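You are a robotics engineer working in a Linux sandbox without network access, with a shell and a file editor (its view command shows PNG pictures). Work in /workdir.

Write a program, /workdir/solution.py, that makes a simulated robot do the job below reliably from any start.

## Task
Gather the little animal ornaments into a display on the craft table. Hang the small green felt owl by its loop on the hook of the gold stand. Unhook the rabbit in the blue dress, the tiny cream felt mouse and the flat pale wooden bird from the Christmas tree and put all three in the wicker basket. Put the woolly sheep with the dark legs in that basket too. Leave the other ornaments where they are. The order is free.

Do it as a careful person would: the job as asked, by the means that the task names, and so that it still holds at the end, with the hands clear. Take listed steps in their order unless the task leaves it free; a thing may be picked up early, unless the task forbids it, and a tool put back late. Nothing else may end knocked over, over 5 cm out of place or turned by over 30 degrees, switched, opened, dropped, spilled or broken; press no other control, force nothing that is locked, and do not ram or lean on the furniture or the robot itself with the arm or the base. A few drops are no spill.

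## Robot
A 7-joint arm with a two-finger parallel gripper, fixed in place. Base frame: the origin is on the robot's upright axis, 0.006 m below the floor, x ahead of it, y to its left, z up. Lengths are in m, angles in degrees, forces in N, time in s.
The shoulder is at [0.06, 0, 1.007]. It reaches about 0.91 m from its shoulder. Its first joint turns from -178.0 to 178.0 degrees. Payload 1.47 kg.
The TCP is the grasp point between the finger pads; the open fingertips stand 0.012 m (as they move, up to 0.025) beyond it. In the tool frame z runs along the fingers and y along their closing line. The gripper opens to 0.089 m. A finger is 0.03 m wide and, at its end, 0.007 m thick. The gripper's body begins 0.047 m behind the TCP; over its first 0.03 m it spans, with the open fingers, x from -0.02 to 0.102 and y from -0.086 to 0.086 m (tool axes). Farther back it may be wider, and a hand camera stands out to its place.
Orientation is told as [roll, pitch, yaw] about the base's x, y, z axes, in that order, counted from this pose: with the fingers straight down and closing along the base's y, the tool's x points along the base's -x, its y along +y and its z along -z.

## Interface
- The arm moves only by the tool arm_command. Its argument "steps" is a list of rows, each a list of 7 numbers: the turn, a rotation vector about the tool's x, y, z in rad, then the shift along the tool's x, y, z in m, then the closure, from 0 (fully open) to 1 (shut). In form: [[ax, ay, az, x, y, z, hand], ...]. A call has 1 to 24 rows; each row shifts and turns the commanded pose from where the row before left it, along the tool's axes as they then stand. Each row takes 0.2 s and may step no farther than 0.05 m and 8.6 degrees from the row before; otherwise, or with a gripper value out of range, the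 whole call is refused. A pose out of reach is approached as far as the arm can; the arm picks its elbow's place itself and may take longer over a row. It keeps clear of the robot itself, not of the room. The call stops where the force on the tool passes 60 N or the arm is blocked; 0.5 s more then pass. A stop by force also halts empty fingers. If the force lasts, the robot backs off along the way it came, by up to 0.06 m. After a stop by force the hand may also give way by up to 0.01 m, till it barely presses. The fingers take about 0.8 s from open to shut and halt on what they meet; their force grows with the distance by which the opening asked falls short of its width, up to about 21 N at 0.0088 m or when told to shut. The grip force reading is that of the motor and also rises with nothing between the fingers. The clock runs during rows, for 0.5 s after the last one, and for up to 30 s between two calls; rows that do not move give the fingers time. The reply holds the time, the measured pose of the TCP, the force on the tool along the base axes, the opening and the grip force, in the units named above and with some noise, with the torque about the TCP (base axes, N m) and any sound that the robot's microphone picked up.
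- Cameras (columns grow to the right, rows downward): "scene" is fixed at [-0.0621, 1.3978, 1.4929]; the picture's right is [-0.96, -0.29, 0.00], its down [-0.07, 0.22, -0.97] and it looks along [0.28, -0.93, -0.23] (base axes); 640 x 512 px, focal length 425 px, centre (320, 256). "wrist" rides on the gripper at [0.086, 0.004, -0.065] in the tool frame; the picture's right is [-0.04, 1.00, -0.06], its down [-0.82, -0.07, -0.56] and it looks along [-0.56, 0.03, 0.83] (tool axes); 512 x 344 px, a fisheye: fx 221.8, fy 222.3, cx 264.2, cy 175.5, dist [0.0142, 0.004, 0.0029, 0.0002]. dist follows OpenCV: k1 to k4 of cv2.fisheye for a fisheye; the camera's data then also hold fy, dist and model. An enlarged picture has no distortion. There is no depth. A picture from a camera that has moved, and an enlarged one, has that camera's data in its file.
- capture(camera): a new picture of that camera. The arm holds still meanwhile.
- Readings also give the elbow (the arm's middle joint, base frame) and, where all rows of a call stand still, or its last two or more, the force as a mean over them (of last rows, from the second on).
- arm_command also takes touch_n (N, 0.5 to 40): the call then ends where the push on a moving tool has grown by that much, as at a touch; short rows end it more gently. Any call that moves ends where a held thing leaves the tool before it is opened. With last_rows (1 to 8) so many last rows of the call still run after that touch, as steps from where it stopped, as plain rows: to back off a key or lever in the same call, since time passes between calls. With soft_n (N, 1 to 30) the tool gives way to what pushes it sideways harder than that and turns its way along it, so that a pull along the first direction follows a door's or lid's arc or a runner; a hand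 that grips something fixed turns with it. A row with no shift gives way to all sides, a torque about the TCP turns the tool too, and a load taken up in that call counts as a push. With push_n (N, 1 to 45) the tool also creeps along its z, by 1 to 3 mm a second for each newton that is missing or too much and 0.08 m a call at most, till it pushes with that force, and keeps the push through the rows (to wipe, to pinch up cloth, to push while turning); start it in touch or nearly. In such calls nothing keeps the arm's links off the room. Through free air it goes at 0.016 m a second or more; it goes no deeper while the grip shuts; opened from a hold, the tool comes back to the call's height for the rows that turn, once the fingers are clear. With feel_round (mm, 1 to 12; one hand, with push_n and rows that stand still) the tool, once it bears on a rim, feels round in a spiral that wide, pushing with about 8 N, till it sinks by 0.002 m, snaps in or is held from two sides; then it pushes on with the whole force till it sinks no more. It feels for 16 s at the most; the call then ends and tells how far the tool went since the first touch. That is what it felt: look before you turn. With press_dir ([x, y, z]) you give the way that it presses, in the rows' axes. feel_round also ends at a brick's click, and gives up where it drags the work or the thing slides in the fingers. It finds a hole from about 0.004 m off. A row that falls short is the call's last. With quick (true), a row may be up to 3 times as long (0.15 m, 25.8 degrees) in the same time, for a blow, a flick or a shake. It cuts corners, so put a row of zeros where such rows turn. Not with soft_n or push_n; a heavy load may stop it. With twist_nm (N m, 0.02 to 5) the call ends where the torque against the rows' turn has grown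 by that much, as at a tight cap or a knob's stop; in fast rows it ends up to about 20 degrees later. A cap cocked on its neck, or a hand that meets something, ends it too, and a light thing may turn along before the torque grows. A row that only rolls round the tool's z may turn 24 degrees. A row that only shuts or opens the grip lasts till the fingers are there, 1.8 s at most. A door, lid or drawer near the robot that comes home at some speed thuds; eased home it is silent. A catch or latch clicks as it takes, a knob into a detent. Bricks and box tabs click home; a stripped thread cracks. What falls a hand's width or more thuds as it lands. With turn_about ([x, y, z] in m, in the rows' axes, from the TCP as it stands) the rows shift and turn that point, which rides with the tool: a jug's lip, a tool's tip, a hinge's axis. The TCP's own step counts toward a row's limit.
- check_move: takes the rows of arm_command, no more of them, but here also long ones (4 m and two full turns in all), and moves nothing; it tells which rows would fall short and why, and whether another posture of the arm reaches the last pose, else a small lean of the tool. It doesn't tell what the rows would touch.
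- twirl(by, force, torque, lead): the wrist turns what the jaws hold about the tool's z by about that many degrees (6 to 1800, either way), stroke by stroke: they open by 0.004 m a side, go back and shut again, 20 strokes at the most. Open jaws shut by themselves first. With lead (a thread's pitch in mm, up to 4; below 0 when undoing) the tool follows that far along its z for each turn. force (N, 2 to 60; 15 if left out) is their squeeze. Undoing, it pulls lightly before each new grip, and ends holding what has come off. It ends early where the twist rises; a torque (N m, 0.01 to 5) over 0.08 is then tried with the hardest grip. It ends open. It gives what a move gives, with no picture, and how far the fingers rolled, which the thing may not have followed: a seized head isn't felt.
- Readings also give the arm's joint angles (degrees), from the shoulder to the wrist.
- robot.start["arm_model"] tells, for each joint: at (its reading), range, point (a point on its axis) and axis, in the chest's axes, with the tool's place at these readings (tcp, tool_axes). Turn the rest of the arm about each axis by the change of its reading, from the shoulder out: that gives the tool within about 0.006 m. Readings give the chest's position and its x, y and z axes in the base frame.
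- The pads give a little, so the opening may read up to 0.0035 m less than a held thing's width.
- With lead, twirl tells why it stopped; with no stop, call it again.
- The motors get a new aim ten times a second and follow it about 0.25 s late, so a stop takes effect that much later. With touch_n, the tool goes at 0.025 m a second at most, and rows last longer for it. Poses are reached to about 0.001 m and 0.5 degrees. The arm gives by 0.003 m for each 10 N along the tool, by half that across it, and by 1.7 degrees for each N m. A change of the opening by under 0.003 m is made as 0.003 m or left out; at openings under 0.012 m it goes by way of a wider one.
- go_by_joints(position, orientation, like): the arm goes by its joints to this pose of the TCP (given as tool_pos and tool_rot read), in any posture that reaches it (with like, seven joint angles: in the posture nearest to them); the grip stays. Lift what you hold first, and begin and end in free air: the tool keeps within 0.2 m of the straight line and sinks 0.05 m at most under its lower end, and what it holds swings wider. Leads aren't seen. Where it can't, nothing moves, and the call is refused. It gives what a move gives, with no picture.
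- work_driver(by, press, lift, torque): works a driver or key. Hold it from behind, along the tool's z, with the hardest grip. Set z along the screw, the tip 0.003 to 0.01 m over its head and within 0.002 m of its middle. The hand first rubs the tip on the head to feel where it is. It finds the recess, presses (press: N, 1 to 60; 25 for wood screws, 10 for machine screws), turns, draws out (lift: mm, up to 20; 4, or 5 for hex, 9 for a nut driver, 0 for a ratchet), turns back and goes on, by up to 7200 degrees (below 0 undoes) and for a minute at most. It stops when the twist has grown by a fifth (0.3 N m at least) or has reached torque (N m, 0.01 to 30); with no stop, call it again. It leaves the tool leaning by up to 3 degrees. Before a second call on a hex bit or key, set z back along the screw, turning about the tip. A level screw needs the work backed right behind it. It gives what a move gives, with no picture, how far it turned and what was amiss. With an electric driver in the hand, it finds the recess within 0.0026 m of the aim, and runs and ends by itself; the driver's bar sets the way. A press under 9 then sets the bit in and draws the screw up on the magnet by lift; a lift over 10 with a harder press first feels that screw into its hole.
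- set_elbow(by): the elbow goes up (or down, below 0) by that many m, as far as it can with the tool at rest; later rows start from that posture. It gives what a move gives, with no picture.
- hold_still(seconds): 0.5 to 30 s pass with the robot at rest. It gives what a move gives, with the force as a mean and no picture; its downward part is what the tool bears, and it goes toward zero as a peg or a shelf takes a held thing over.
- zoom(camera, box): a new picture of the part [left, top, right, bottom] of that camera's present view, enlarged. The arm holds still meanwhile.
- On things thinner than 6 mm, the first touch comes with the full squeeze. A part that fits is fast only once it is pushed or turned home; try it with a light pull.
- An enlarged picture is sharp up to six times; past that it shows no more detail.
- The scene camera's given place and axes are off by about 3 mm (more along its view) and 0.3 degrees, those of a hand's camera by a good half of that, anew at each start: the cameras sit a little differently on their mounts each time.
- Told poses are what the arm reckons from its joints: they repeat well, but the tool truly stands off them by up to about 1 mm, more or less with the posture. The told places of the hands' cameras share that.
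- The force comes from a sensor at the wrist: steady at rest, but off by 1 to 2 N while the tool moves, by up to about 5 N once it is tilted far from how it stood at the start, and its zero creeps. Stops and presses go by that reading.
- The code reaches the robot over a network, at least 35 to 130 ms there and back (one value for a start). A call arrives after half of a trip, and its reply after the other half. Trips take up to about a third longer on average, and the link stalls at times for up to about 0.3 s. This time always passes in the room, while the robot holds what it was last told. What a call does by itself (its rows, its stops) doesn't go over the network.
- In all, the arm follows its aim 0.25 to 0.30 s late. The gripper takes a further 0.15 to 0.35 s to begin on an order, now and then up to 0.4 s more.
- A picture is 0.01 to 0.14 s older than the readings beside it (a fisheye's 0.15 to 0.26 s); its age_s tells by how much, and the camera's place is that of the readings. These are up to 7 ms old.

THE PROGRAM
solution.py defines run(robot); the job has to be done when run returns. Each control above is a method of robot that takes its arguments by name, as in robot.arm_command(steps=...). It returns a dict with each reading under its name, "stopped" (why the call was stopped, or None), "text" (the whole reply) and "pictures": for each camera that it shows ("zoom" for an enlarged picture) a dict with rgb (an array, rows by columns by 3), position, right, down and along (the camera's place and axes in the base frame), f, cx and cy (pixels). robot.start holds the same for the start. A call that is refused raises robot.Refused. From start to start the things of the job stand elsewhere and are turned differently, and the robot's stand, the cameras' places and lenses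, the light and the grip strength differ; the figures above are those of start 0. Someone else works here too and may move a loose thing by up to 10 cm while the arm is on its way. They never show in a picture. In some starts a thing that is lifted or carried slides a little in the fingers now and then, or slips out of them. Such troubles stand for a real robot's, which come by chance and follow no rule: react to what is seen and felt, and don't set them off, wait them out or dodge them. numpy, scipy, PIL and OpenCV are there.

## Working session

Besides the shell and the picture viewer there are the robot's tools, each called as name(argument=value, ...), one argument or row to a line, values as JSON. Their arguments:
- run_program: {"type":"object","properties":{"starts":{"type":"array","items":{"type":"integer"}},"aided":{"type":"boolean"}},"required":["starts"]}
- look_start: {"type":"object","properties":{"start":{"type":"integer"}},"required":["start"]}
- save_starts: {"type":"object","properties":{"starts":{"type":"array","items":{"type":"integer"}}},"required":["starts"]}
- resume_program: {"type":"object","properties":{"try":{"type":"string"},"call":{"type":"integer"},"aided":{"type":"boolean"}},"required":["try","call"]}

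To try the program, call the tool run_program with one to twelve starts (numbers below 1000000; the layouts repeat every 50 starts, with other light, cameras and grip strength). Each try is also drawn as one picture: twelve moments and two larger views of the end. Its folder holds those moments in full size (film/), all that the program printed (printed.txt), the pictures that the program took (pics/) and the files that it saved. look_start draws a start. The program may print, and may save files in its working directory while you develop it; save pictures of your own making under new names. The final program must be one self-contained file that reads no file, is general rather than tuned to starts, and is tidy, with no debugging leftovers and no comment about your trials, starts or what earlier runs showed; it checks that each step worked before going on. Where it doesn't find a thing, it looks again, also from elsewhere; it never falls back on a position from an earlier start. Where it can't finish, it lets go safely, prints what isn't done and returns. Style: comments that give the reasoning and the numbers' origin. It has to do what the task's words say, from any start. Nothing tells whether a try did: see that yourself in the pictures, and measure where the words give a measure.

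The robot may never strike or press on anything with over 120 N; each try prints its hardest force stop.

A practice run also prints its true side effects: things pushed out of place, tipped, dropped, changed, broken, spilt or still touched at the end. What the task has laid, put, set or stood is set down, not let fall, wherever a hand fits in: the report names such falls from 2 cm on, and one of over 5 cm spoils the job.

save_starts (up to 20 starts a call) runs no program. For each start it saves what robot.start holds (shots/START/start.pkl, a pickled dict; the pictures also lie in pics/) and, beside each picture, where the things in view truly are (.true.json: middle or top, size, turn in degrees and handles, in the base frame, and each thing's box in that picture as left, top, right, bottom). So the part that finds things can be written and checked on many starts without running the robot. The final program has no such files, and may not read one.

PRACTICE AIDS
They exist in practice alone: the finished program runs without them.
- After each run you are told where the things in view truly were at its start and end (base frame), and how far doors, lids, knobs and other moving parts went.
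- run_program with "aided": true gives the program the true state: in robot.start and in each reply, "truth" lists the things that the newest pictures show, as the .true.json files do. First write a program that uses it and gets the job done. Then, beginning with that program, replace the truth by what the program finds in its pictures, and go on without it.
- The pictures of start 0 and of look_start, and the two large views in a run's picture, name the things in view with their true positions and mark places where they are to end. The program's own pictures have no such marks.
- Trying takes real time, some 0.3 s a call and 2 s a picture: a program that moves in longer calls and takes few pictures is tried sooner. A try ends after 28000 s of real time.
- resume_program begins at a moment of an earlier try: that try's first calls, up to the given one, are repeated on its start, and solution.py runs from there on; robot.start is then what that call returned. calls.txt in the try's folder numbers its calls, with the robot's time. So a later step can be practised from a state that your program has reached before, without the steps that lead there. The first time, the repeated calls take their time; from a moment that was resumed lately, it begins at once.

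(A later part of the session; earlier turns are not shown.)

```bash
cd /workdir; cat src/g_job.py
```

```text
# ----------------------------------------------------------------------------
# The job
# ----------------------------------------------------------------------------

# The least scores at which a thing counts as found in a close look.
LYING_LIKENESS = {"sheep": 0.47, "owl": 0.53, "mouse": 0.52, "bird": 0.55, "rabbit": 0.68, "basket": 0.45,
                  "foot": 0.57}
HANGING_LIKENESS = {"mouse": 0.45, "bird": 0.74, "rabbit": 0.5}


class Job:
    def __init__(self, robot):
        self.arm = Arm(robot)
        self.at_tree = False
        self.table = None  # its height
        self.table_end = 15.0  # the bearing of its right end; until it is seen, where to look for it
        self.table_views, self.tree_views = [], []
        self.table_surveys = self.tree_surveys = 0
        self.basket = self.foot = None
        self.tree = None  # the middle of what was pictured of it
        self.lying = {"sheep", "owl"}  # the animals that are neither on the tree nor in their places
        self.taken = np.zeros((0, 3))  # the parts of the basket's floor that they cover

    # Getting about

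    def unwind(self):
        """Leave the start pose, rolling the wrist toward the middle of its range."""
        arm = self.arm
        way = -np.sign(arm.joints[6])
        arm.move(arm.position + 0.3 * (self.hub() - arm.position), arm.axes @ turn(UP, 20 * way))
        arm.move(self.hub(), arm.axes @ turn(UP, 90 * way))

    def hub(self):
        """Free air over the table's near edge, higher than the stand."""
        return polar(self.table_end + 25, 0.42, 1.22)

    def pass_gate(self):
        """Beside the tree there is room to turn the hand between level and down."""
        self.arm.swing(polar(self.table_end, 0.36, 1.5), aim(self.table_end, 10))

    def face_tree(self, degrees):
        """With the arm folded, the fingers stay a hand's length short of the twigs."""
        self.at_tree = True
        self.arm.swing(polar(degrees, 0.31, 1.51), aim(degrees, 0))

    def to_table(self):
        arm = self.arm
        arm.back_out()
        if self.at_tree:
            self.face_tree(azimuth(arm.position))
            self.pass_gate()
            self.at_tree = False
        pose = self.hub(), aim(azimuth(self.hub()), 90)
        with suppress(FellShort):  # with a joint at its end, the rest of the way goes by the joints
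            arm.swing(*pose)
        arm.untwist(*pose)

    def to_tree(self, degrees):
        if not self.at_tree:
            self.to_table()
            self.pass_gate()
        self.face_tree(degrees)

    # Finding things on the table

    def get_bearings(self):
        """Find the gold stand, which marks the table's end toward the tree."""
        self.unwind()
        for aside in (0, 30, -30):
            self.to_table()
            self.arm.swing(self.hub(), aim(azimuth(self.hub()) + aside, 60))
            # A table's usual height is near enough for a bearing.
            foot = lying_candidates([TableView(self.arm.picture())], "foot", 0.75)[0]
            if foot.likeness > LYING_LIKENESS["foot"]:
                self.table_end = azimuth(foot.middle) - 8
                return
        raise Trouble("the table with the stand was not seen")

    def survey_table(self):
        """Picture the table from four places, other ones each time."""
        arm = self.arm
        self.to_table()
        start = self.table_end + (0, 20, 8)[self.table_surveys % 3]
        self.table_surveys += 1
        views = []
        for degrees, radius, height in ((40, 0.47, 1.25), (30, 0.35, 1.15), (15, 0.47, 1.25), (5, 0.35, 1.15)):
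            arm.swing(polar(start + degrees, radius, height), aim(start + degrees, 60))
            views.append(TableView(arm.picture()))
        self.table_views, self.table = views, self.table or table_height(views)
        self.basket, self.foot = (lying_candidates(views, kind, self.table)[0] for kind in ("basket", "foot"))

    def find(self, name, look):
        """The result of a close look; if there is none, that of another after a new survey."""
        for again in (not self.table_views, True):
            if again:
                self.survey_table()
            found = look()
            if found is not None:
                return found
        raise Trouble(f"the {name} was not seen on the table")

    def look_at_animal(self, kind):
        """An animal on the table and its loop, each of its likeliest places seen from two sides."""
        for guess in lying_candidates(self.table_views, kind, self.table)[:3]:
            gap, away = beside_basket(guess.middle, self.basket)
            if gap < -0.03:
                continue
            over, pictures = guess.middle + 0.11 * ramp(gap, 0.07, 0) * away, []  # to see past the rim
            # The hand stays nearer to the robot than the stand is, unless it passes well beside it.
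            out = azimuth(over)
            limit = 0.72 if out > azimuth(self.foot.middle) + 18 else radial(self.foot.middle) - 0.15
            over = polar(out, min(radial(over), limit), self.table + 0.24)
            for aside in (0.07, -0.04):
                self.arm.place_camera(over + aside * heading(out + 90), aim(out, 72))
                pictures.append(self.arm.close_up(guess.middle, 0.12))
            views = [TableView(picture) for picture in pictures]
            middle = lying_candidates(views, kind, self.table, guess.middle)[0].middle
            fits = {other: fit_lying(views, other, middle) for other in self.lying | {kind}}
            margins = {other: fit[0].likeness - LYING_LIKENESS[other] for other, fit in fits.items()}
            # Glints on the stand's foot look a little like a pale animal.
            least = 0.08 if distance(middle, self.foot.middle) < 0.055 else 0
            if margins[kind] >= max(least, *margins.values()) and beside_basket(middle, self.basket)[0] > -0.03:
                # A body looks much the same from either end; its loop tells which is the head.
                ways = [(fit, lying_loop([LoopView(picture) for picture in pictures], fit)) for fit in fits[kind]]
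                return max(ways, key=lambda way: way[0].likeness + way[1].seen.mean())
        return None

    def look_at_basket(self):
        """Measure the basket anew, and tell which parts of its floor are taken."""
        place = self.basket.middle
        for _ in range(3):
            # From straight above, the outline is the rim. The hand leans aside, out of the way.
            self.arm.place_camera(polar(azimuth(place), radial(place) + 0.03, self.table + 0.34),
                                  aim(azimuth(place), 75) @ turn(X, 30))
            view = TableView(self.arm.picture())
            basket = lying_candidates([view], "basket", self.table, place)[0]
            if basket.likeness < 0.25:
                break
            if distance(level(basket.middle), level(place)) < 0.03 and basket.likeness > LYING_LIKENESS["basket"]:
                # Its two ends look alike; keep calling the same one its front.
                self.basket = basket._replace(yaw=self.basket.yaw + wrap(basket.yaw - self.basket.yaw, 180))
                return taken_floor(view, self.basket, self.table)
            place = basket.middle
        return None

    def look_at_stand(self):
        foot = level(self.foot.middle) + self.table * UP
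        views, out, top = [], azimuth(foot), foot + ROD[1, 2] * UP
        for aside, up in ((-0.04, 0.17), (0.05, 0.22), (0.14, 0.17)):
            self.arm.place_camera(top - 0.2 * heading(out) + aside * heading(out + 90) + up * UP,
                                  aim(out - 100 * aside, 40))
            views.append(TableView(self.arm.close_up(top, 0.13)))
        stand = Stand(views, foot)
        return stand if stand.score > 0.7 else None

    # Taking and laying down

    def roll_over(self, thing, height):
        """Roll or drag an animal sideways under the shut fingertips, toward the barer part of the table."""
        arm, place = self.arm, level(thing.middle) + self.table * UP
        way = max(thing.yaw - 90, thing.yaw + 90,
                  key=lambda side: bareness(self.table_views, place + 0.07 * heading(side)))
        place -= 6 * MM * heading(way)
        axes, _ = table_grip(place, {way: 0, way + 180: 0, way + 90: 10, way - 90: 10}, 0, self.basket, self.foot)
        pressed = place + (hand_depth(axes, 0) + height / 2) * UP
        arm.grip(0)
        arm.swing(pressed + 0.12 * way_up(place, self.basket), axes)
        arm.mark_way_out()
        arm.feel(pressed, axes)
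        if arm.position[2] > pressed[2] + height:
            raise Trouble("the hand met something on its way down")
        arm.stroke(0.035 * heading(way))
        arm.move(arm.position + 0.02 * UP, step=3 * MM)
        arm.back_out()

    def ready_to_take(self, kind, opening):
        """Find an animal, and roll it until it lies fit to be taken. Give it, its loop and the grip's pose."""
        for _ in range(7):
            self.arm.closure = 0.0
            thing, loop = self.find(kind, lambda: self.look_at_animal(kind))
            along = heading(thing.yaw)
            place = thing.middle + along * (along @ (thing.origin - thing.middle) - ANIMALS[kind].grip * MM)
            place[2] -= PATTERNS[kind].height
            # The owl's loop should be on the camera's side, which is up when it is hung. It has to
            # stand on edge, too, to end up open to the hook, which comes from the side.
            yaws = {thing.yaw: 0, thing.yaw + 180: 25 if kind == "owl" else 0}
            axes, room = table_grip(place, yaws, opening, self.basket, self.foot)
            if room > 0 and (kind != "owl" or abs(loop.axes[2, 0]) < 0.5):
                return thing, loop, place + hand_depth(axes, opening) * UP, axes
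            self.roll_over(thing, 2 * PATTERNS[kind].height)
        raise Trouble("it could not be brought to lie fit to be taken")

    def pick_up(self, kind):
        """Lift an animal off the table; give its loop in the tool's frame."""
        arm, opening = self.arm, ANIMALS[kind].span * MM + 0.028
        thing, loop, down, axes = self.ready_to_take(kind, opening)
        arm.closure = 1 - opening / WIDEST
        back = way_up(down, self.basket)
        arm.swing(down + 0.12 * back, axes)
        if beside_basket(thing.middle, self.basket)[0] > 0.05:
            last_look = fit_lying([TableView(arm.close_up(thing.middle, 0.1))], kind, thing.middle)[0]
            if distance(last_look.middle, thing.middle) > 0.01 or last_look.likeness < 0.6 * thing.likeness:
                raise Trouble("it no longer lies where it was seen")
        arm.mark_way_out()
        clear = arm.feel(down + 0.05 * back, axes)
        arm.mark_way_out()
        if not clear or arm.feel(down - 0.015 * back) or arm.position[2] > down[2] + 0.012:
            raise Trouble("the fingers did not meet the table where it was seen")
        self.table = arm.position[2] - hand_depth(axes, opening)
        # The fingertips come forward as they shut.
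        arm.move(level(arm.position) + (self.table + hand_depth(axes, 0.025) + 1.5 * MM) * UP)
        loop = loop.relative(arm.position, arm.axes)
        arm.take()
        arm.back_out()
        return loop

    def lay_in_basket(self, kind, way_round):
        """Lower the hand onto a free part of the basket's floor, and open it there."""
        arm, animal = self.arm, ANIMALS[kind]
        balls = MM * (np.array(animal.balls) + [animal.grip, 0]) * [way_round, 1]
        opening = max(animal.width * MM, arm.gap) + 0.011
        for choice in range(3):
            place, axes = free_spots(self.basket, self.table, self.taken, balls, opening)[choice]
            arm.swing(place + 0.15 * UP, axes)
            arm.mark_way_out()
            if arm.feel(place + BASKET_RIM * UP, axes):
                arm.mark_way_out()
                arm.feel(place - 6 * MM * UP)
            # It may come to rest on the other animals; a touch any higher is the wall or the rim.
            if arm.position[2] < place[2] + 0.04:
                break
            arm.back_out()
            self.find("basket", self.look_at_basket)
        else:
            raise Trouble("the hand could not get down into the basket")
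        arm.move(arm.position + 3 * MM * UP)  # fingers that bear on the floor would drag the basket along
        arm.let_go(opening)
        if kind == "bird":
            # Left on edge it would stand 6 cm tall, in the way of what comes next. A finger lays it over.
            inward = arm.axes[:, 1] * np.copysign(1, level(self.basket.middle - place) @ arm.axes[:, 1])
            arm.move(arm.position + 0.032 * UP, step=0.012)
            arm.feel(arm.position + 0.03 * inward + 0.008 * UP)
        arm.back_out()
        arm.grip(0)
        if arm.gap > THINNEST:
            raise Trouble("it clings to the fingers")
        arm.closure = 0.0

    def check_basket(self, area):
        """Make sure that so much of the basket's floor (square mm) is newly covered."""
        now = self.find("basket", self.look_at_basket)
        new = [point for point in now if not (np.linalg.norm(self.taken - point, axis=1) < 8 * MM).any()]
        if len(new) * 5**2 < area:  # the points lie 5 mm apart
            raise Trouble("it was not seen in the basket")
        self.taken = now

    def set_down(self):
        """Open the hand on a bare part of the table, for whatever may still be in it."""
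        arm = self.arm
        arm.swing(self.hub(), aim(azimuth(self.hub()), 60))
        place = bare_spot(TableView(arm.picture()), self.table, self.foot)
        axes, _ = table_grip(place, {azimuth(place) + 90: 0, azimuth(place) - 90: 0}, 0.06, self.basket, self.foot)
        arm.swing(place + 0.17 * UP, axes)
        arm.mark_way_out()
        arm.feel(place)
        arm.let_go(0.06)
        self.to_table()

    # The tree

    def survey_tree(self):
        """Picture the tree's near side from four places, other ones each time."""
        arm, degrees = self.arm, self.table_end - 55
        for _ in range(3):
            self.to_tree(degrees)
            seen = foliage_bearing(View(arm.picture()))
            degrees = degrees - 20 if seen is None else seen
        up = (0, -0.04, 0.03)[self.tree_surveys % 3]
        self.tree_surveys += 1
        views = []
        # The hand turns as it moves, so that all four pictures frame the same part of the tree.
        for aside, height, pitch in ((0.0, 1.52, 3), (-0.06, 1.48, 0), (-0.12, 1.53, 5), (-0.17, 1.49, 0)):
            arm.swing(polar(degrees, 0.29, height + up) + aside * heading(degrees + 90),
                      aim(degrees - 150 * aside - 8, pitch))
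            views.append(TreeView(arm.picture([140, 0, 390, 250])))
        self.tree_views, self.tree = views, polar(degrees - 5, 0.56, 1.52)

    def look_at_hanging(self, guess):
        """An ornament on the tree, seen closely from three sides."""
        arm, out, views = self.arm, azimuth(guess.knot), []
        half = -0.45 * outline_samples(guess.kind)[0][:, 1].min()  # about half its length
        self.to_tree(out)
        for aside, up in ((0.04, 0.0), (-0.03, 0.06), (-0.1, 0.0)):
            eye = guess.knot - 0.18 * heading(out) + aside * heading(out + 90) + up * UP
            arm.mark_way_out()
            # A wrong guess may lie deep in the tree, with twigs in the way.
            if not arm.place_camera(eye, aim(out - 120 * aside, 0), step=8 * MM, touch=TOUCH):
                arm.back_out()
                return None
            views.append(TreeView(arm.close_up(guess.knot + (0.005 - half) * UP, 0.045 + half)))
        arm.way_out.clear()
        thing = Hanging(views, guess.kind, guess.knot, 8 * MM)
        return thing if thing.body > HANGING_LIKENESS[thing.kind] and thing.loop > 0.25 else None

    def find_hanging(self, kind):
        """Look closely at an ornament's likeliest places on the tree; if that fails, again after a new survey."""
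        for again in (not self.tree_views, True):
            if again:
                self.survey_tree()
            for guess in hanging_candidates(self.tree_views, kind, self.tree):
                thing = guess.body > 0.8 * HANGING_LIKENESS[kind] and self.look_at_hanging(guess)
                if thing:
                    return thing
        return None

    def unhook(self, thing):
        """Take an ornament by its body and draw its loop off over the twig's end."""
        arm, animal, out = self.arm, ANIMALS[thing.kind], azimuth(thing.knot)
        inward = out + wrap(thing.loop_yaw - out, 180)
        # Along the twig the way is clear of other twigs; the wrist follows that as far as it can.
        yaw = np.clip(inward, out - 40, out + 40)
        if thing.kind == "bird":
            yaw += 0.4 * wrap(thing.plate_yaw + 90 - yaw, 180)  # it turns on its twig for the rest
        place = thing.knot - animal.grip * MM * UP - 8 * MM * heading(yaw)
        # Lifted so far, the loop has the twig at its widest part.
        lift = 13 * MM * UP
        axes = within_reach(place + lift, aim(yaw, 0), pivot=heading(yaw - 90))
        # At least a centimetre to spare on each side, and no more, for the sake of the twigs around.
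        opening = 0.045 if thing.kind == "mouse" else 0.055
        arm.closure = 1 - opening / WIDEST
        arm.move(place - 0.09 * heading(yaw), axes)
        arm.mark_way_out()
        arm.wait(0.5)
        at_rest = arm.force
        if not arm.feel(place) and distance(arm.position, place) > 5 * MM:
            raise Trouble("the hand met a twig")
        try:
            arm.take()
            arm.move(place + lift, step=4 * MM)
            if not self.draw(place + lift, -heading(inward), at_rest):
                arm.feel(place + lift)
                raise Trouble("its loop did not come off the twig")
        except Trouble:
            arm.let_go(opening)
            raise
        arm.way_out.clear()

    def draw(self, start, along, at_rest):
        """Follow a twig outward in short steps, steering away from any rub. False if the way stays barred."""
        arm, goal = self.arm, start
        for _ in range(35):
            push = arm.force - at_rest
            aside = push - (push @ along) * along
            if np.linalg.norm(aside) > 1.2:  # N, four times the noise at rest
                goal, along = goal + 2.5 * MM * unit(aside), unit(along + 0.08 * unit(aside))
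            if np.linalg.norm(push) < TOUCH:
                goal = goal + 6 * MM * along
            arm.move(goal, step=4 * MM)
            # The twigs end within 6 cm of the loops.
            if distance(goal, start) > 0.085 and distance(arm.force, at_rest) < 2:
                return True
        return False

    # The whole

    def put_in_basket(self, kind):
        """Bring an animal to the basket from wherever it is now."""
        thing = None if kind in self.lying else self.find_hanging(kind)
        if thing:
            self.unhook(thing)
            self.lying.add(kind)
        if self.at_tree:
            self.to_table()
        # What the fingers felt all the way down may lie mostly on the others, so a part of it is proof enough.
        way_round, proof = 1, 0.25
        try:
            self.find("basket", self.look_at_basket)
            if not thing:
                way_round = np.sign(self.pick_up(kind).axes[0, 2])
            self.lay_in_basket(kind, way_round)
        except Slipped as slip:
            # What has left the pads may still hang in the fingers' links, so they open in the basket.
            print(f"The {kind}: {slip}.")
            self.arm.back_out()
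            self.lay_in_basket(kind, way_round)
            proof = 0.6
        self.check_basket(proof * ANIMALS[kind].area)

    def hang_owl(self):
        """Pick the owl up, thread its loop over the hook, and let it hang."""
        hook = Hook(self.arm, self.find("stand", self.look_at_stand))
        loop = self.pick_up("owl")
        # Gripped more than about 25 degrees askew, or head down, its loop could not be squared to the hook.
        if abs(loop.axes[1, 2]) > 0.4 or (aim(0, 16) @ loop.axes)[2, 2] < 0.8:
            raise Trouble("it has to be taken anew where there is more room")
        hook.approach(loop.centred(), self.table)
        hook.release(hook.thread(loop))

    def recover(self):
        """Get back to the hub with open fingers."""
        for _ in range(3):
            try:
                self.to_table()
                if self.arm.closure == 1:
                    self.set_down()
                return
            except Trouble as trouble:
                print(f"On the way back: {trouble}.")
        raise Trouble("the arm could not get back over the table")

    def attempt(self, kind):
        """Bring one animal to its place, beginning anew with fresh pictures after any trouble."""
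        for _ in range(5):
            try:
                if kind == "owl":
                    self.hang_owl()
                else:
                    self.put_in_basket(kind)
                self.lying.discard(kind)
                return True
            except Trouble as trouble:
                print(f"The {kind}: {trouble}.")
            self.recover()
            self.table_views, self.tree_views = [], []
            if self.arm.hard_stops > 2:
                raise Trouble("the arm keeps meeting things that were not seen")
        return False


def run(robot):
    undone = list(ANIMALS)
    try:
        job = Job(robot)
        job.get_bearings()
        job.survey_table()
        # The owl comes last, so that nothing shakes the stand once it hangs.
        for kind in ANIMALS:
            if job.attempt(kind):
                undone.remove(kind)
        job.recover()
    except Trouble as trouble:
        print(f"Stopped: {trouble}.")
    print(f"Not done: the {', the '.join(undone)}." if undone else "All five animals are in their places.")
```

```bash
cd /workdir; cat src/f_room.py src/e_arm.py
```

```text
# ----------------------------------------------------------------------------
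# Room for the hand
# ----------------------------------------------------------------------------

BASKET_FLOOR, BASKET_RIM = 8 * MM, 0.10  # over the table
BASE_HALVES, RIM_HALVES = np.array([[0.112, 0.075], [0.137, 0.1]])  # its outer half length and half width


class Animal(NamedTuple):
    """All in mm, as measured on the things."""
    grip: float  # how far from the knot the pads take it
    width: float  # between the pads, unsqueezed
    span: float  # at its widest, as it lies on the table
    area: float  # what it hides of the basket's floor from above, in square mm
    balls: list  # its shape, as (place along its length from the knot, radius), from feet to loop


ANIMALS = {
    "sheep": Animal(20, 50, 50, 1250, [(-42, 15), (-20, 22), (15, 15)]),
    "mouse": Animal(25, 18, 25, 450, [(-25, 10), (-5, 7), (17, 15)]),
    "bird": Animal(14, 10, 60, 500, [(-19, 22), (17, 16)]),
    "rabbit": Animal(31, 30, 30, 2500, [(-118, 10), (-88, 21), (-63, 17), (-33, 12), (-13, 9), (17, 16)]),
    "owl": Animal(26, 30, 30, 1100, [(-28, 22), (17, 16)]),
}


def hand_outline(gap):
    """Corners of the fingers, knuckles, body and camera in the tool's frame."""
    knuckles = 0.055 + 0.35 * gap
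    return np.vstack([grid([-0.015, 0.015], [-gap / 2 - 0.008, gap / 2 + 0.008], [fingertips(gap)]),
                      grid([-0.02, 0.02], [-knuckles, 0, knuckles], [-0.03, -0.055, -0.077]),
                      grid([-0.04, 0.04], [-0.06, 0, 0.06], [-0.07]),
                      grid([0.05, 0.075, 0.102], [-0.035, 0.035], [-0.047, -0.077])])


def hand_depth(axes, gap):
    """How far the hand reaches down under the TCP."""
    return -(axes[..., 2, :] @ hand_outline(gap).T).min(-1)


def outside_box(points, halves, corner=0.025):
    """The level distance from a box with rounded corners; negative inside it."""
    beyond = np.abs(points[..., :2]) - halves + corner
    return np.linalg.norm(beyond.clip(0), axis=-1) + beyond.max(-1).clip(None, 0) - corner


def room_in_basket(points):
    """How far points (in the basket's frame) are from its sloping wall, taken a few percent small."""
    halves = [0.095, 0.060] + np.clip(points[..., 2:] / BASKET_RIM, 0, 1) * [0.022, 0.020]
    return np.maximum(-outside_box(points, halves), points[..., 2] - BASKET_RIM)


def room_around_basket(points):
    """The same from outside. The wall is at its widest 15 mm under the top of the plaited rim."""
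    halves = BASE_HALVES + ramp(points[..., 2:], 0, BASKET_RIM - 0.015) * (RIM_HALVES - BASE_HALVES)
    return np.maximum(outside_box(points, halves), points[..., 2] - BASKET_RIM)


def basket_frame(basket, table):
    return level(basket.middle) + table * UP, turn(UP, basket.yaw)


def beside_basket(point, basket):
    """How far a point lies outside the basket's rim, and the way that leads away from the wall."""
    points = (point + MM * np.eye(4, 3, -1) - basket.middle) @ turn(UP, basket.yaw)
    gaps = outside_box(points, RIM_HALVES, corner=0.06)
    return gaps[0], (gaps[1:] - gaps[0]) / MM


def way_up(place, basket):
    """The way from a place on the table to free air, for each metre of rise: the basket's wall leans out."""
    gap, away = beside_basket(place, basket)
    return UP + 0.4 * ramp(gap, 0.1, 0.05) * away


def table_grip(place, yaws, gap, basket, foot):
    """Tool axes for a place on the table, and the room that basket, stand and reach leave them.

    They keep as near to straight down as they can, and to one of the yaws, each given with its cost.
    """
    rows = grid(list(yaws), np.arange(-45, 46, 15), np.arange(-40, 41, 10), np.arange(-14, 15, 7))
    axes = aim(rows[:, 0] + rows[:, 1], 90 + rows[:, 2]) @ turn(X, rows[:, 3])
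    places = place + hand_depth(axes, gap)[:, None] * UP
    hand = placed(hand_outline(gap), places, axes)
    origin, R = basket_frame(basket, place[2])
    wrists = level(places - 0.25 * axes[..., 2] - foot.middle)
    room = np.min([room_around_basket((hand - origin) @ R).min(1),
                   np.linalg.norm(level(hand - foot.middle), axis=-1).min(1) - 0.055,  # the stand's foot
                   np.linalg.norm(wrists, axis=-1) - 0.14,  # its hook
                   wrists @ heading(azimuth(foot.middle) + 90) + 0.11,  # the twigs beyond the table's end
                   REACH + 0.012 - stretch(places + 0.05 * UP, axes)], 0)
    rolled = np.abs(roll(place, axes))
    cost = ([yaws[wanted] for wanted in rows[:, 0]] + np.abs(rows[:, 1:]) @ [0.2, 0.1, 0.3]
            + np.where(rolled < ROLL, 0.01 * rolled, np.inf))
    best = np.argmax((np.minimum(room, 0.008) + 10 * np.minimum(room, 0)) / MM - cost)
    return axes[best], room[best]


def free_spots(basket, table, taken, balls, gap):
    """Three unlike tool poses that lay a thing on the basket's floor, clear of the wall and of what is taken."""
    rows = grid(np.arange(-0.07, 0.071, 0.01), np.arange(-0.04, 0.041, 0.01), [0, 90, 180, 270], [0, 12, 24])
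    rolled = np.abs(wrap(basket.yaw + rows[:, 2] - azimuth(basket.middle)))
    axes = aim(rows[:, 2], 90 - rows[:, 3])
    places = level(rows[:, :3]) + (BASKET_FLOOR + hand_depth(axes, gap))[:, None] * UP
    offsets, radii = balls.T
    middles = placed(np.outer(offsets, X) + [0, 0, 0.008], places, axes)
    origin, R = basket_frame(basket, table)
    room = np.min([room_in_basket(placed(hand_outline(gap), places, axes)).min(1),
                   (room_in_basket(middles) - radii).min(1) + 4 * MM,
                   REACH + 0.012 - stretch(origin + places @ R.T + BASKET_RIM * UP, R @ axes)], 0)
    covered = np.linalg.norm(middles[:, :, None, :2] - taken[:, :2], axis=-1) < radii[:, None] + 8 * MM
    # Room for the hand comes first. Small things go outward, to leave the middle to the long rabbit.
    merit = (np.minimum(room, 0.012) / MM - 0.15 * covered.any(1).sum(1) - 0.005 * rows[:, 3]**2
             + np.abs(middles[:, :-1, :2].mean(1)) @ [40, 30] - np.where(rolled < ROLL, 0.004 * rolled, np.inf))
    chosen = best_apart(np.hstack([places, middles[:, 0]]), merit, 0.04, 3)
    return [(origin + R @ places[i], R @ axes[i]) for i in chosen]


def taken_floor(view, basket, table):
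    """The points of the basket's floor (in its frame) where something brighter and greyer than wicker lies."""
    points = grid(np.arange(-0.11, 0.111, 5 * MM), np.arange(-0.07, 0.071, 5 * MM), [BASKET_FLOOR + 0.01])
    origin, R = basket_frame(basket, table)
    pale = view.sample(view.tones(1.5) @ [1, -1, -2], origin + points @ R.T)
    return points[pale > np.median(pale) + 0.45]  # the weave varies by half as much


def bareness(views, place):
    """The share of bare wood within 5 cm of a place on the table."""
    points = place + grid(*[np.arange(-0.05, 0.051, 5 * MM)] * 2, [0])
    return np.max([view.sample(view.wood, points) for view in views], 0).mean()


def bare_spot(view, table, foot):
    """The place with the most bare wood around it, within easy reach and two hand's widths from the stand."""
    places = table_places(table, 0.01)
    bare = view.sample(blur(view.wood, 2), places) > 0.8
    spots = places[bare & (radial(places) < 0.68) & (np.linalg.norm(places - foot.middle, axis=1) > 0.2)]
    if not len(spots):
        raise Trouble("no bare spot was seen on the table")
    return spots[np.argmax(KDTree(places[~bare]).query(spots)[0])]


# ----------------------------------------------------------------------------
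# The arm
# ----------------------------------------------------------------------------

SHOULDER = np.array([0.06, 0, 1.007])
FINGERS_DOWN = np.diag([-1.0, 1, -1])  # the pose from which the robot counts roll, pitch and yaw
REACH = 0.63  # from shoulder to wrist; by the arm's model it is fully stretched at 0.649
ROLL = 150  # degrees to either side; the last joint ends at 175, and a drifting elbow uses up some
WIDEST = 0.089
THINNEST = 2 * MM  # the bird's plate reads over twice that, empty fingers 0
TOUCH = 3.0  # N; the force reading is off by up to 2 N while the tool moves


class Trouble(Exception):
    """A step did not work; the text tells what was seen or felt."""


class Slipped(Trouble):
    """The thing that was carried is no longer between the pads."""


class FellShort(Trouble):
    """The arm did not get to a pose."""


def polar(degrees, radius, height):
    return level(SHOULDER) + radius * heading(degrees) + height * UP


def azimuth(point):
    return bearing(point - SHOULDER)


def radial(point):
    return np.linalg.norm(level(point - SHOULDER), axis=-1)


def aim(yaw, pitch):
    """Tool axes for fingers that point along a bearing, pitched down, with the camera on top."""
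    return turn(UP, yaw) @ turn(Y, pitch) @ np.column_stack([UP, -Y, X])


def roll(position, axes):
    """How far the wrist is rolled from the middle of its range, where the fingers close across the arm's plane."""
    across = heading(azimuth(position) - 90) @ axes
    return np.degrees(np.arctan2(across[..., 0], across[..., 1]))


def fingertips(gap):
    """How far the fingertips stand beyond the TCP: they swing on 55 mm links."""
    return np.sqrt(0.055**2 - (gap / 2 - 0.009)**2) - 0.030


def stretch(position, axes):
    """How far the wrist gets from the shoulder: it sits 0.247 m behind the TCP and 0.076 m off the tool's axis."""
    behind = position - 0.247 * axes[..., 2] - SHOULDER
    along = (behind * axes[..., 2]).sum(-1)
    return np.hypot(along, np.linalg.norm(np.cross(behind, axes[..., 2]), axis=-1) - 0.076)


def within_reach(position, axes, pivot=None):
    """The axes, with the fingers raised (outward, or about a pivot) as far as it takes to get there."""
    pivot = heading(azimuth(position) - 90) if pivot is None else pivot
    leaned = turn(pivot, np.arange(0, 50, 2)) @ axes
    return leaned[np.argmin(np.maximum(stretch(position, leaned), REACH))]


class Arm:
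    """Checked moves and aimed pictures."""

    def __init__(self, robot):
        self.robot, self.closure = robot, 0.0
        self.carrying, self.hard_stops = False, 0
        self.way_out = []  # poses that lead back to free air, the nearest last
        self.lenses = {camera: self.picture(camera=camera) for camera in ("wrist", "scene")}
        self.note(robot.start)
        wrist = View(self.lenses["wrist"])
        self.camera = self.axes.T @ (wrist.eye - self.position)
        self.camera_axes = self.axes.T @ wrist.axes

    def call(self, control, **arguments):
        try:
            return getattr(self.robot, control)(**arguments)
        except self.robot.Refused as refusal:
            raise Trouble(f"{control} was refused: {refusal}") from None

    def note(self, reply):
        """Take over a reply's readings; tell why the call stopped, if it did."""
        self.position = np.array(reply["tool_pos"])
        self.axes = Rotation.from_euler("xyz", reply["tool_rot"], degrees=True).as_matrix() @ FINGERS_DOWN
        self.gap, self.joints = reply["finger_gap"], np.array(reply["joint angles"])
        self.force = np.array(reply["ft_force"])
        if self.carrying and self.gap < THINNEST:
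            self.carrying = False
            raise Slipped("it slipped from the fingers")
        return reply["stopped"] or ""

    def follow(self, path, axes, step, touch):
        """Go along path(0..1) while turning to the axes. False if a touch ended the move."""
        spin = Rotation.from_matrix(self.axes.T @ axes).as_rotvec()
        longest = max(distance(path(t), path(t + 0.05)) for t in np.arange(0, 0.99, 0.05)) / 0.05
        count = int(np.ceil(max(longest / step, angle_between(self.axes, axes) / 8, 1)))
        rows = []
        for i in range(count):
            now = self.axes @ Rotation.from_rotvec(spin * i / count).as_matrix()
            shift = now.T @ (path((i + 1) / count) - path(i / count))
            rows.append([*(spin / count).tolist(), *shift.tolist(), self.closure])
        options = {"touch_n": touch} if touch else {}
        for first in range(0, count, 24):
            stopped = self.note(self.call("arm_command", steps=rows[first:first + 24], **options))
            if "as much as was asked" in stopped:
                return False
            if "left the tool" in stopped:
                # Once the fingers have followed up, their gap tells whether it is gone or has only slid.
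                self.wait(1)
                done = min(np.linspace(0, 1, 101), key=lambda t: distance(path(t), self.position))
                miss = self.position - path(done)
                return self.follow(lambda t: path(done + t * (1 - done)) + (1 - t) * miss, axes, step, touch)
            if stopped:
                self.hard_stops += 1
                raise Trouble(stopped)
        # A pose out of reach does not count as a stop. A twig's pull alone holds the arm back by less.
        if distance(self.position, path(1)) > 0.015 or angle_between(self.axes, axes) > 5:
            raise FellShort("the arm fell short of a pose")
        return True

    def move(self, position, axes=None, step=0.04, touch=None):
        """Go in a straight line."""
        start = self.position
        return self.follow(lambda t: start + t * (position - start), self.axes if axes is None else axes,
                           step, touch)

    def feel(self, position, axes=None):
        """Go slowly in a straight line; False if the tool touched something on the way."""
        return self.move(position, axes, step=5 * MM, touch=TOUCH)

    def stroke(self, shift):
        """Go slowly sideways, with the fingertips kept lightly on what they touch."""
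        row = [0, 0, 0, *(self.axes.T @ shift / 24).tolist(), self.closure]
        self.note(self.call("arm_command", steps=[row] * 24, push_n=TOUCH))

    def swing(self, position, axes, step=0.04, touch=None):
        """Go on an arc about the shoulder, which keeps the wrist away from the robot's body."""
        start, end = (np.array([azimuth(p), radial(p), p[2]]) for p in (self.position, position))
        rolled = roll(position, axes) - roll(self.position, self.axes)
        if abs(rolled) > 100:
            # Go in halves: the shortest turn might lead through the end of the wrist's range.
            half = (end - start) / 2
            halfway = polar(*(start + half)), turn(UP, half[0]) @ self.axes @ turn(UP, rolled / 2)
            return self.swing(*halfway, step, touch) and self.swing(position, axes, step, touch)
        return self.follow(lambda t: polar(*(start + t * (end - start))), within_reach(position, axes), step, touch)

    def mark_way_out(self):
        self.way_out.append((self.position, self.axes))

    def back_out(self, keep=0):
        """Go back through the marked poses, all but the first few."""
        while len(self.way_out) > keep:
            self.move(*self.way_out.pop(), step=0.012)

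    def grip(self, gap):
        self.carrying = False
        self.closure = float(np.clip(1 - gap / WIDEST, 0, 1))
        self.note(self.call("arm_command", steps=[[0] * 6 + [self.closure]] * 3))

    def take(self):
        """Shut the fingers fully: plush keeps giving, and would work loose from any fixed opening."""
        self.grip(0)
        self.wait(0.5)
        if self.gap < THINNEST:
            raise Trouble("the fingers shut on nothing")
        self.carrying = True

    def let_go(self, gap):
        """Open in stages, so that the squeezed felt does not spring away."""
        for stage in np.linspace(self.gap, gap, 4)[1:]:
            self.grip(stage)

    def wait(self, seconds):
        self.note(self.call("hold_still", seconds=seconds))

    def raise_elbow(self):
        self.note(self.call("set_elbow", by=0.1))

    def untwist(self, position, axes):
        """Take a pose with the rolling joints near their middles; long moves let them wind up."""
        angles = Rotation.from_matrix(axes @ FINGERS_DOWN).as_euler("xyz", degrees=True)
        self.note(self.call("go_by_joints", position=position.tolist(), orientation=angles.tolist(),
                            like=[azimuth(position), -5, 0, 85, 0, 100, 0]))

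    def place_camera(self, eye, axes, step=0.04, touch=None):
        return self.swing(eye - axes @ self.camera, axes, step, touch)

    def picture(self, box=None, camera="wrist"):
        if box is None:
            return self.call("capture", camera=camera)["pictures"][camera]
        return self.call("zoom", camera=camera, box=[int(edge) for edge in box])["pictures"]["zoom"]

    def close_up(self, point, radius, camera="wrist"):
        """An enlarged picture of what lies within a radius of a point."""
        lens = View(self.lenses[camera])
        if camera == "wrist":
            lens.eye, lens.axes = self.position + self.axes @ self.camera, self.axes @ self.camera_axes
        half = min(lens.pixels(radius, point), 110)  # wider boxes come out with too little detail
        middle = np.clip(lens.project(point), half, lens.size - half)
        return self.picture([*(middle - half), *(middle + half)], camera)
```

```bash
cd /workdir; cat src/f_whook.py; grep -n "PRINT" runs/041_start373/log.txt; cat runs/041_start373/printed.txt | head -30
```

```text
# ----------------------------------------------------------------------------
# Hanging the owl
# ----------------------------------------------------------------------------


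class Hook:
    """The work at the stand's hook, watched by both cameras. Held loops are told in the tool's frame."""

    def __init__(self, arm, stand):
        self.arm, self.stand = arm, stand
        self.seat = stand.bend - 0.012 * stand.out  # on the level part, behind the upturned tip
        # The hand's camera sees the loop edge on. The fixed one sees its face, but sits less true
        # on its mount, so it is aligned on the stand first.
        self.backdrop = TableView(self.scene_picture())
        self.offset, self.clarity = stand.offset_in(self.backdrop)

    def scene_picture(self):
        return self.arm.close_up(self.stand.tip, 0.08, "scene")

    def views(self, middle):
        """Pictures of a place near the hook; the fixed camera's only if the tree does not hide the stand."""
        wrist = LoopView(self.arm.close_up(middle, 0.045))
        if self.clarity < 0.5:
            return [wrist]
        scene = LoopView(self.scene_picture(), self.backdrop)
        scene.eye -= self.offset
        return [wrist, scene]

    def measured(self, loop):
        """The held loop as it sits now: the felt may have slid or turned between the pads."""
        arm = self.arm
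        guess = loop.centred().moved(arm.position, arm.axes)
        fit = fit_loop(self.views(guess.knot + guess.axes @ LOOP_MIDDLE), guess.knot, guess.axes, (3, 15, 15),
                       tilts=np.arange(-36, 37, 12))
        if fit.seen.max() < 0.4:
            raise Trouble("the loop was not seen in the hand")
        return fit.relative(arm.position, arm.axes)

    def holding(self, loop, point):
        """The tool pose that squares the loop to the hook, with its middle at a point."""
        # With the fingers any more level, the wrist would hang as low as the basket's rim.
        out, rows = azimuth(self.stand.tip), grid(np.arange(-35, 36), np.arange(8, 25))
        R = aim(out + rows[:, 0], rows[:, 1])
        square = np.abs(R @ loop.axes[:, 0] @ self.stand.out) + R @ loop.axes[:, 2] @ UP
        R = R[np.argmax(square + 0.3 * R[:, :, 2] @ heading(out))]
        return point - R @ (loop.knot + loop.axes @ LOOP_MIDDLE), R

    def approach(self, loop, table):
        """Turn the owl upright and bring its loop in front of the hook's tip."""
        arm, out = self.arm, azimuth(self.stand.tip)
        place, axes = self.holding(loop, self.stand.tip + 0.025 * self.stand.out)
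        # The wrist bends over from down to level only while it stays in the arm's plane.
        arm.swing(polar(out, radial(place) - 0.2, table + 0.16), aim(out, 80))
        arm.raise_elbow()
        arm.mark_way_out()
        arm.swing(polar(out, radial(place) - 0.15, place[2]), aim(out, 8))
        arm.mark_way_out()
        arm.move(place - 0.08 * axes[:, 2], axes)
        arm.mark_way_out()
        if not arm.feel(place):
            raise Trouble("the hand met something on its way to the hook")

    def thread(self, loop):
        """Lead the loop over the tip and along the rod; give it as it is seen there."""
        arm, stand = self.arm, self.stand
        course = stand.tip + 0.02 * stand.out, stand.tip + 4 * MM * stand.out, stand.bend + 2 * MM * UP, self.seat
        for _ in range(3):
            loop = self.measured(loop)
            for point in course:
                arm.mark_way_out()
                if not arm.feel(*self.holding(loop, point)):
                    break
            else:
                loop = self.measured(loop)
                shift, clarity = stand.offset_in(TableView(arm.close_up(stand.bend, 0.045)))
                if clarity < 0.4 or np.linalg.norm(shift) > 0.01:
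                    raise Trouble("the hook is no longer where it was seen")
                now = loop.moved(arm.position, arm.axes)
                miss = now.axes.T @ (self.seat - now.knot) - LOOP_MIDDLE
                if np.linalg.norm(miss[1:]) < 0.01:  # the play that the rod has in the loop
                    return now
            arm.back_out(keep=3)  # to the front of the tip
        raise Trouble("the loop did not go over the hook")

    def release(self, threaded):
        """Lower the loop's top onto the rod, let go, and see that it hangs."""
        arm = self.arm
        # The loop's sides close in on the rod 26 mm over the knot.
        arm.feel(arm.position + self.seat - threaded.knot - 26 * MM * threaded.axes[:, 2])
        del arm.way_out[2:]  # the empty hand leaves straight back, not along the rod
        arm.let_go(0.055)
        arm.move(arm.position - 0.1 * arm.axes[:, 2], step=0.012)
        hanging = fit_loop(self.views(self.seat - 0.012 * UP), self.seat - 0.03 * UP, turn(UP, self.stand.yaw),
                           (15, 4.5, 4.5), rolls=np.arange(-60, 61, 15))
        if hanging.seen.mean() < 0.35:
            raise Trouble("it was not seen on the hook after letting go")
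240:PRINT The owl: it slipped from the fingers.
332:PRINT The owl: the owl was not seen on the table.
393:PRINT The owl: the owl was not seen on the table.
454:PRINT The owl: the owl was not seen on the table.
515:PRINT The owl: the owl was not seen on the table.
520:PRINT Not done: the owl.
The owl: it slipped from the fingers.
The owl: the owl was not seen on the table.
The owl: the owl was not seen on the table.
The owl: the owl was not seen on the table.
The owl: the owl was not seen on the table.
Not done: the owl.
```

```bash
cd /workdir; cat dev/lg.sh; ls runs/041_start373 | head -20; ls runs/041_start373/film
```

```text
sed -e 's/; the commanded pose now lies.*//' -e 's/stopped in row/row/' -e 's/  */ /g' /workdir/runs/$1/log.txt | grep -v '^ [ F]*\(File\|~\|self\|\^\)'
001___init___w.pkl
002___init___s.pkl
008_get_bearings_w.pkl
012_survey_table_w.pkl
014_survey_table_w.pkl
016_survey_table_w.pkl
018_survey_table_w.pkl
020_look_at_basket_w.pkl
022_look_at_animal_w.pkl
024_look_at_animal_w.pkl
026_pick_up_w.pkl
046_look_at_basket_w.pkl
051_survey_tree_w.pkl
053_survey_tree_w.pkl
055_survey_tree_w.pkl
057_survey_tree_w.pkl
059_survey_tree_w.pkl
061_survey_tree_w.pkl
063_survey_tree_w.pkl
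066_look_at_hanging_w.pkl
00_0s.png
01_17s.png
02_59s.png
03_84s.png
04_127s.png
05_161s.png
06_239s.png
07_299s.png
08_414s.png
09_517s.png
10_673s.png
11_743s.png
```

```bash
cd /workdir; sh dev/lg.sh 041_start373 | sed -n 205,245p | cut -c1-170; ls runs/041_start373 | grep -v pkl
```

```text
 FIT Lying basket/1 likeness=0.72 middle=[0.474 0.145 0.858] yaw=170.86 origin=[0.474 0.145 0.858]
201 lay_in_basket:1293 t346 [0.514 0.138 0.954] [ 7 -6 11 129 -6 46 30] [-0.8 -0.5 -0.4] 0.0102 28.1
202 lay_in_basket:1295 t349 [0.512 0.138 0.905] [ 7 -2 12 133 -8 38 33] [-0.6 -0.4 -0.2] 0.0102 27.9
203 lay_in_basket:1297 t354 [0.512 0.138 0.815] [ 8 10 10 137 -17 24 40] [-0.6 -0.4 0.7] 0.0102 27.8 row 21: TOUCH
204 lay_in_basket:1305 t355 [0.511 0.138 0.818] [ 8 9 10 137 -17 24 40] [-0.7 -0.1 -0.5] 0.0102 28.0
205 lay_in_basket:1306 t356 [0.512 0.138 0.818] [ 8 9 10 137 -17 24 40] [-0.3 -0.3 0.4] 0.0205 0.8
206 lay_in_basket:1306 t358 [0.512 0.138 0.818] [ 8 9 10 137 -17 24 40] [-0.6 -0.3 -0.4] 0.0304 0.0
207 lay_in_basket:1306 t360 [0.512 0.138 0.818] [ 8 9 10 137 -17 24 40] [-0.3 -0.2 -0.2] 0.0413 0.0
208 lay_in_basket:1312 t362 [0.512 0.137 0.905] [ 7 -2 11 133 -8 38 32] [-0.8 -0.3 0. ] 0.0413 0.1
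209 lay_in_basket:1312 t363 [0.514 0.137 0.953] [ 7 -6 11 129 -6 46 30] [-0.5 -0.4 -0.3] 0.0413 0.0
210 lay_in_basket:1313 t365 [0.514 0.137 0.953] [ 7 -6 11 129 -6 46 30] [-0.6 -0.6 -0.1] 0.0 15.3
211 look_at_basket:1202 t367 [0.42 0.165 1.032] [ 17 -24 -8 137 33 62 -27] [-1.3 -2. 1.2] 0.089 0.0
 FIT Lying basket/1 likeness=0.63 middle=[0.475 0.143 0.858] yaw=171.5 origin=[0.475 0.143 0.858]
 FIT Lying basket/1 likeness=0.63 middle=[0.475 0.143 0.858] yaw=171.59 origin=[0.475 0.143 0.858]
213 look_at_stand:1219 t370 [ 0.544 -0.058 1.124] [ -2 -29 -5 141 14 19 -21] [-2.6 -2.1 -0.2] 0.089 0.0
215 look_at_stand:1219 t371 [0.548 0.036 1.174] [-18 -32 21 134 3 26 10] [-2.4 -1.6 -0.5] 0.089 0.1
217 look_at_stand:1219 t372 [0.552 0.125 1.125] [-34 -33 48 132 -6 27 39] [-2.6 -0.9 -0.3] 0.089 0.1
 FIT Stand score=0.97 foot=[ 0.761 -0.029 0.769] yaw=71.17 out=[0.323 0.946 0. ] tip=[0.785 0.043 1.075] bend=[0.782 0.033 1.067]
 FIT Lying owl/4 likeness=0.66 middle=[ 0.535 -0.003 0.787] yaw=265.83 origin=[ 0.534 -0.028 0.787]
 FIT Lying owl/4 likeness=0.63 middle=[ 0.419 -0.039 0.785] yaw=1.46 origin=[ 0.445 -0.038 0.785]
220 look_at_animal:1183 t376 [0.474 0.025 0.918] [-18 -19 23 150 7 31 6] [-0.8 -0.4 -0.3] 0.089 0.1
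222 look_at_animal:1183 t378 [ 0.461 -0.084 0.917] [-21 -19 9 151 10 30 -13] [-1.2 -0.1 0.1] 0.089 0.1
 FIT Lying owl/2 likeness=0.72 middle=[ 0.535 -0.007 0.785] yaw=264.04 origin=[ 0.533 -0.032 0.785]
 FIT Lying owl/2 likeness=0.26 middle=[ 0.396 -0.081 0.779] yaw=232.51 origin=[ 0.38 -0.101 0.779]
 FIT Lying fit:owl/2 likeness=0.72 middle=[ 0.535 -0.007 0.785] yaw=264.09 origin=[ 0.533 -0.032 0.785]
 FIT Loop lying_loop knot=[ 0.533 -0.032 0.785] seen=[0.59 0.42]
 FIT Loop lying_loop knot=[0.544 0.022 0.789] seen=[0.091 0.144]
224 pick_up:1268 t382 [ 0.532 -0.054 0.914] [-28 5 18 121 10 56 80] [-0.8 -0.5 0.6] 0.0579 0.1
225 pick_up:1274 t386 [ 0.532 -0.025 0.844] [-25 11 19 126 10 44 82] [-0.6 -0.3 0.6] 0.0579 0.1
226 pick_up:1276 t389 [ 0.535 -0.005 0.793] [-25 18 22 128 6 35 86] [-0.9 -0.1 2. ] 0.0579 0.0 row 13: TOUCH
227 pick_up:1280 t390 [ 0.535 -0.006 0.799] [-26 17 22 128 6 36 86] [-0.6 -0.4 0.2] 0.0579 0.1
228 take:789 t391 [ 0.535 -0.006 0.799] [-26 17 22 128 6 36 86] [-0.6 -0.7 2.1] 0.0163 27.6
229 take:790 t392 [ 0.535 -0.006 0.799] [-26 17 22 128 7 36 86] [-1.4 -0.3 4.7] 0.016 28.3
230 pick_up:1283 t394 [ 0.532 -0.025 0.844] [-28 12 22 126 9 44 83] [-0.4 -0.4 0.1] 0.016 28.0
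231 pick_up:1283 t396 [ 0.532 -0.047 0.899] [-29 6 20 122 10 53 81] [-0.8 -0.4 0.5] 0.0 22.7 heard: thud, thud, thud, thud row 6: the held thing left the tool; the comman
PRINT The owl: it slipped from the fingers.
232 to_table:1124 t399 [0.466 0.105 1.22 ] [-15 -4 27 79 2 105 -2] [-0.2 0.2 0.2] 0.0 22.7 heard: thud
233 untwist:809 t400 [0.467 0.106 1.219] [ 6 -4 8 78 0 105 0] [-0.4 0.2 0. ] 0.0 22.6
234 set_down:1329 t402 [0.466 0.106 1.221] [ 6 -31 6 115 5 65 -4] [-1.4 -1.6 -0.1] 0.0 22.6
236 set_down:1332 t406 [0.48 0.451 0.94 ] [ 35 31 17 80 -9 70 -85] [-0.6 0.3 0.1] 0.0 22.8
237 set_down:1334 t411 [0.479 0.451 0.822] [ 35 38 16 89 -12 54 -83] [-0.1 0.4 0. ] 0.0 22.7
calls.txt
film
film.png
log.txt
pics
printed.txt
solution.py
```

```bash
cd /workdir; for d in runs/03[1-9]_* runs/04*; do [ -f $d/log.txt ] && grep -B2 "slipped" $d/log.txt | grep "left the tool" | sed -e "s|^|$(basename $d) |" -e 's/  */ /g' | cut -c1-130; done
```

```text
031_start102 230 hang_owl:1262 t376 [0.373 0.348 0.919] [ 15 0 34 126 -3 50 62] [-1.2 -0.5 0. ] 0.0 21.0 heard: thud stopped in ro
031_start105 33 pick_up:1083 t57 [ 0.414 -0.019 0.904] [-20 -18 17 146 6 52 82] [0.2 0.2 0. ] 0.0152 2.1 stopped in row 6: the hel
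031_start112 234 hang_owl:1262 t398 [0.484 0.426 0.914] [ 33 26 15 94 -11 58 68] [ 0.2 -0.1 -0.1] 0.0 20.5 heard: thud stopped in 
031_start116 34 lay_in_basket:1093 t57 [0.343 0.405 0.911] [ 59 2 -5 127 5 41 -48] [ 0.1 -0.2 0.3] 0.0011 1.7 heard: thud stopped 
033_start152 34 _run:1508 t53 [0.369 0.328 0.912] [ 39 0 8 126 0 54 63] [-0.3 -0.6 -0.1] 0.0 18.6 heard: thud stopped in row 4: th
033_start157 154 lay_in_basket:1158 t259 [0.194 0.464 0.866] [ 69 2 7 139 -37 23 67] [ 0. 0.2 -0.3] 0.0 22.5 stopped in row 8: the
035_start116 229 hang_owl:1331 t351 [0.444 0.439 0.902] [ 26 25 27 98 -16 57 79] [ 0. -0.3 -0.4] 0.0 19.6 heard: thud stopped in r
036_start215 34 lay_in_basket:1173 t57 [0.347 0.273 0.896] [ 29 -8 15 138 2 51 56] [0.1 0. 0.3] 0.0032 1.6 heard: thud stopped in 
037_start277 33 pick_up:1273 t53 [0.338 0.385 0.893] [ 79 6 -25 123 4 51 -89] [-0.1 0. -0.2] 0.0 20.2 stopped in row 6: the held t
037_start277 74 lay_in_basket:1283 t132 [0.285 0.49 0.92 ] [ 70 11 -3 113 -7 50 49] [-0.6 0.4 0. ] 0.0 19.0 heard: thud stopped in
038_start324 32 pick_up:1273 t54 [0.351 0.24 0.831] [ 23 -4 17 146 2 38 85] [ 0.5 0. -0.3] 0.0172 1.7 stopped in row 4: the held t
041_start372 34 lay_in_basket:1293 t56 [0.306 0.32 0.911] [ 33 -9 20 136 3 53 43] [ 0.1 0.3 -0.5] 0.0072 1.7 stopped in row 7: the
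041_start373 231 pick_up:1283 t396 [ 0.532 -0.047 0.899] [-29 6 20 122 10 53 81] [-0.8 -0.4 0.5] 0.0 22.7 heard: thud, thud, thud,
041_start377 34 lay_in_basket:1293 t56 [0.297 0.48 0.918] [ 68 15 -5 106 1 59 -48] [ 0.2 -0.3 -0.1] 0.0 2.1 stopped in row 4: the 
```

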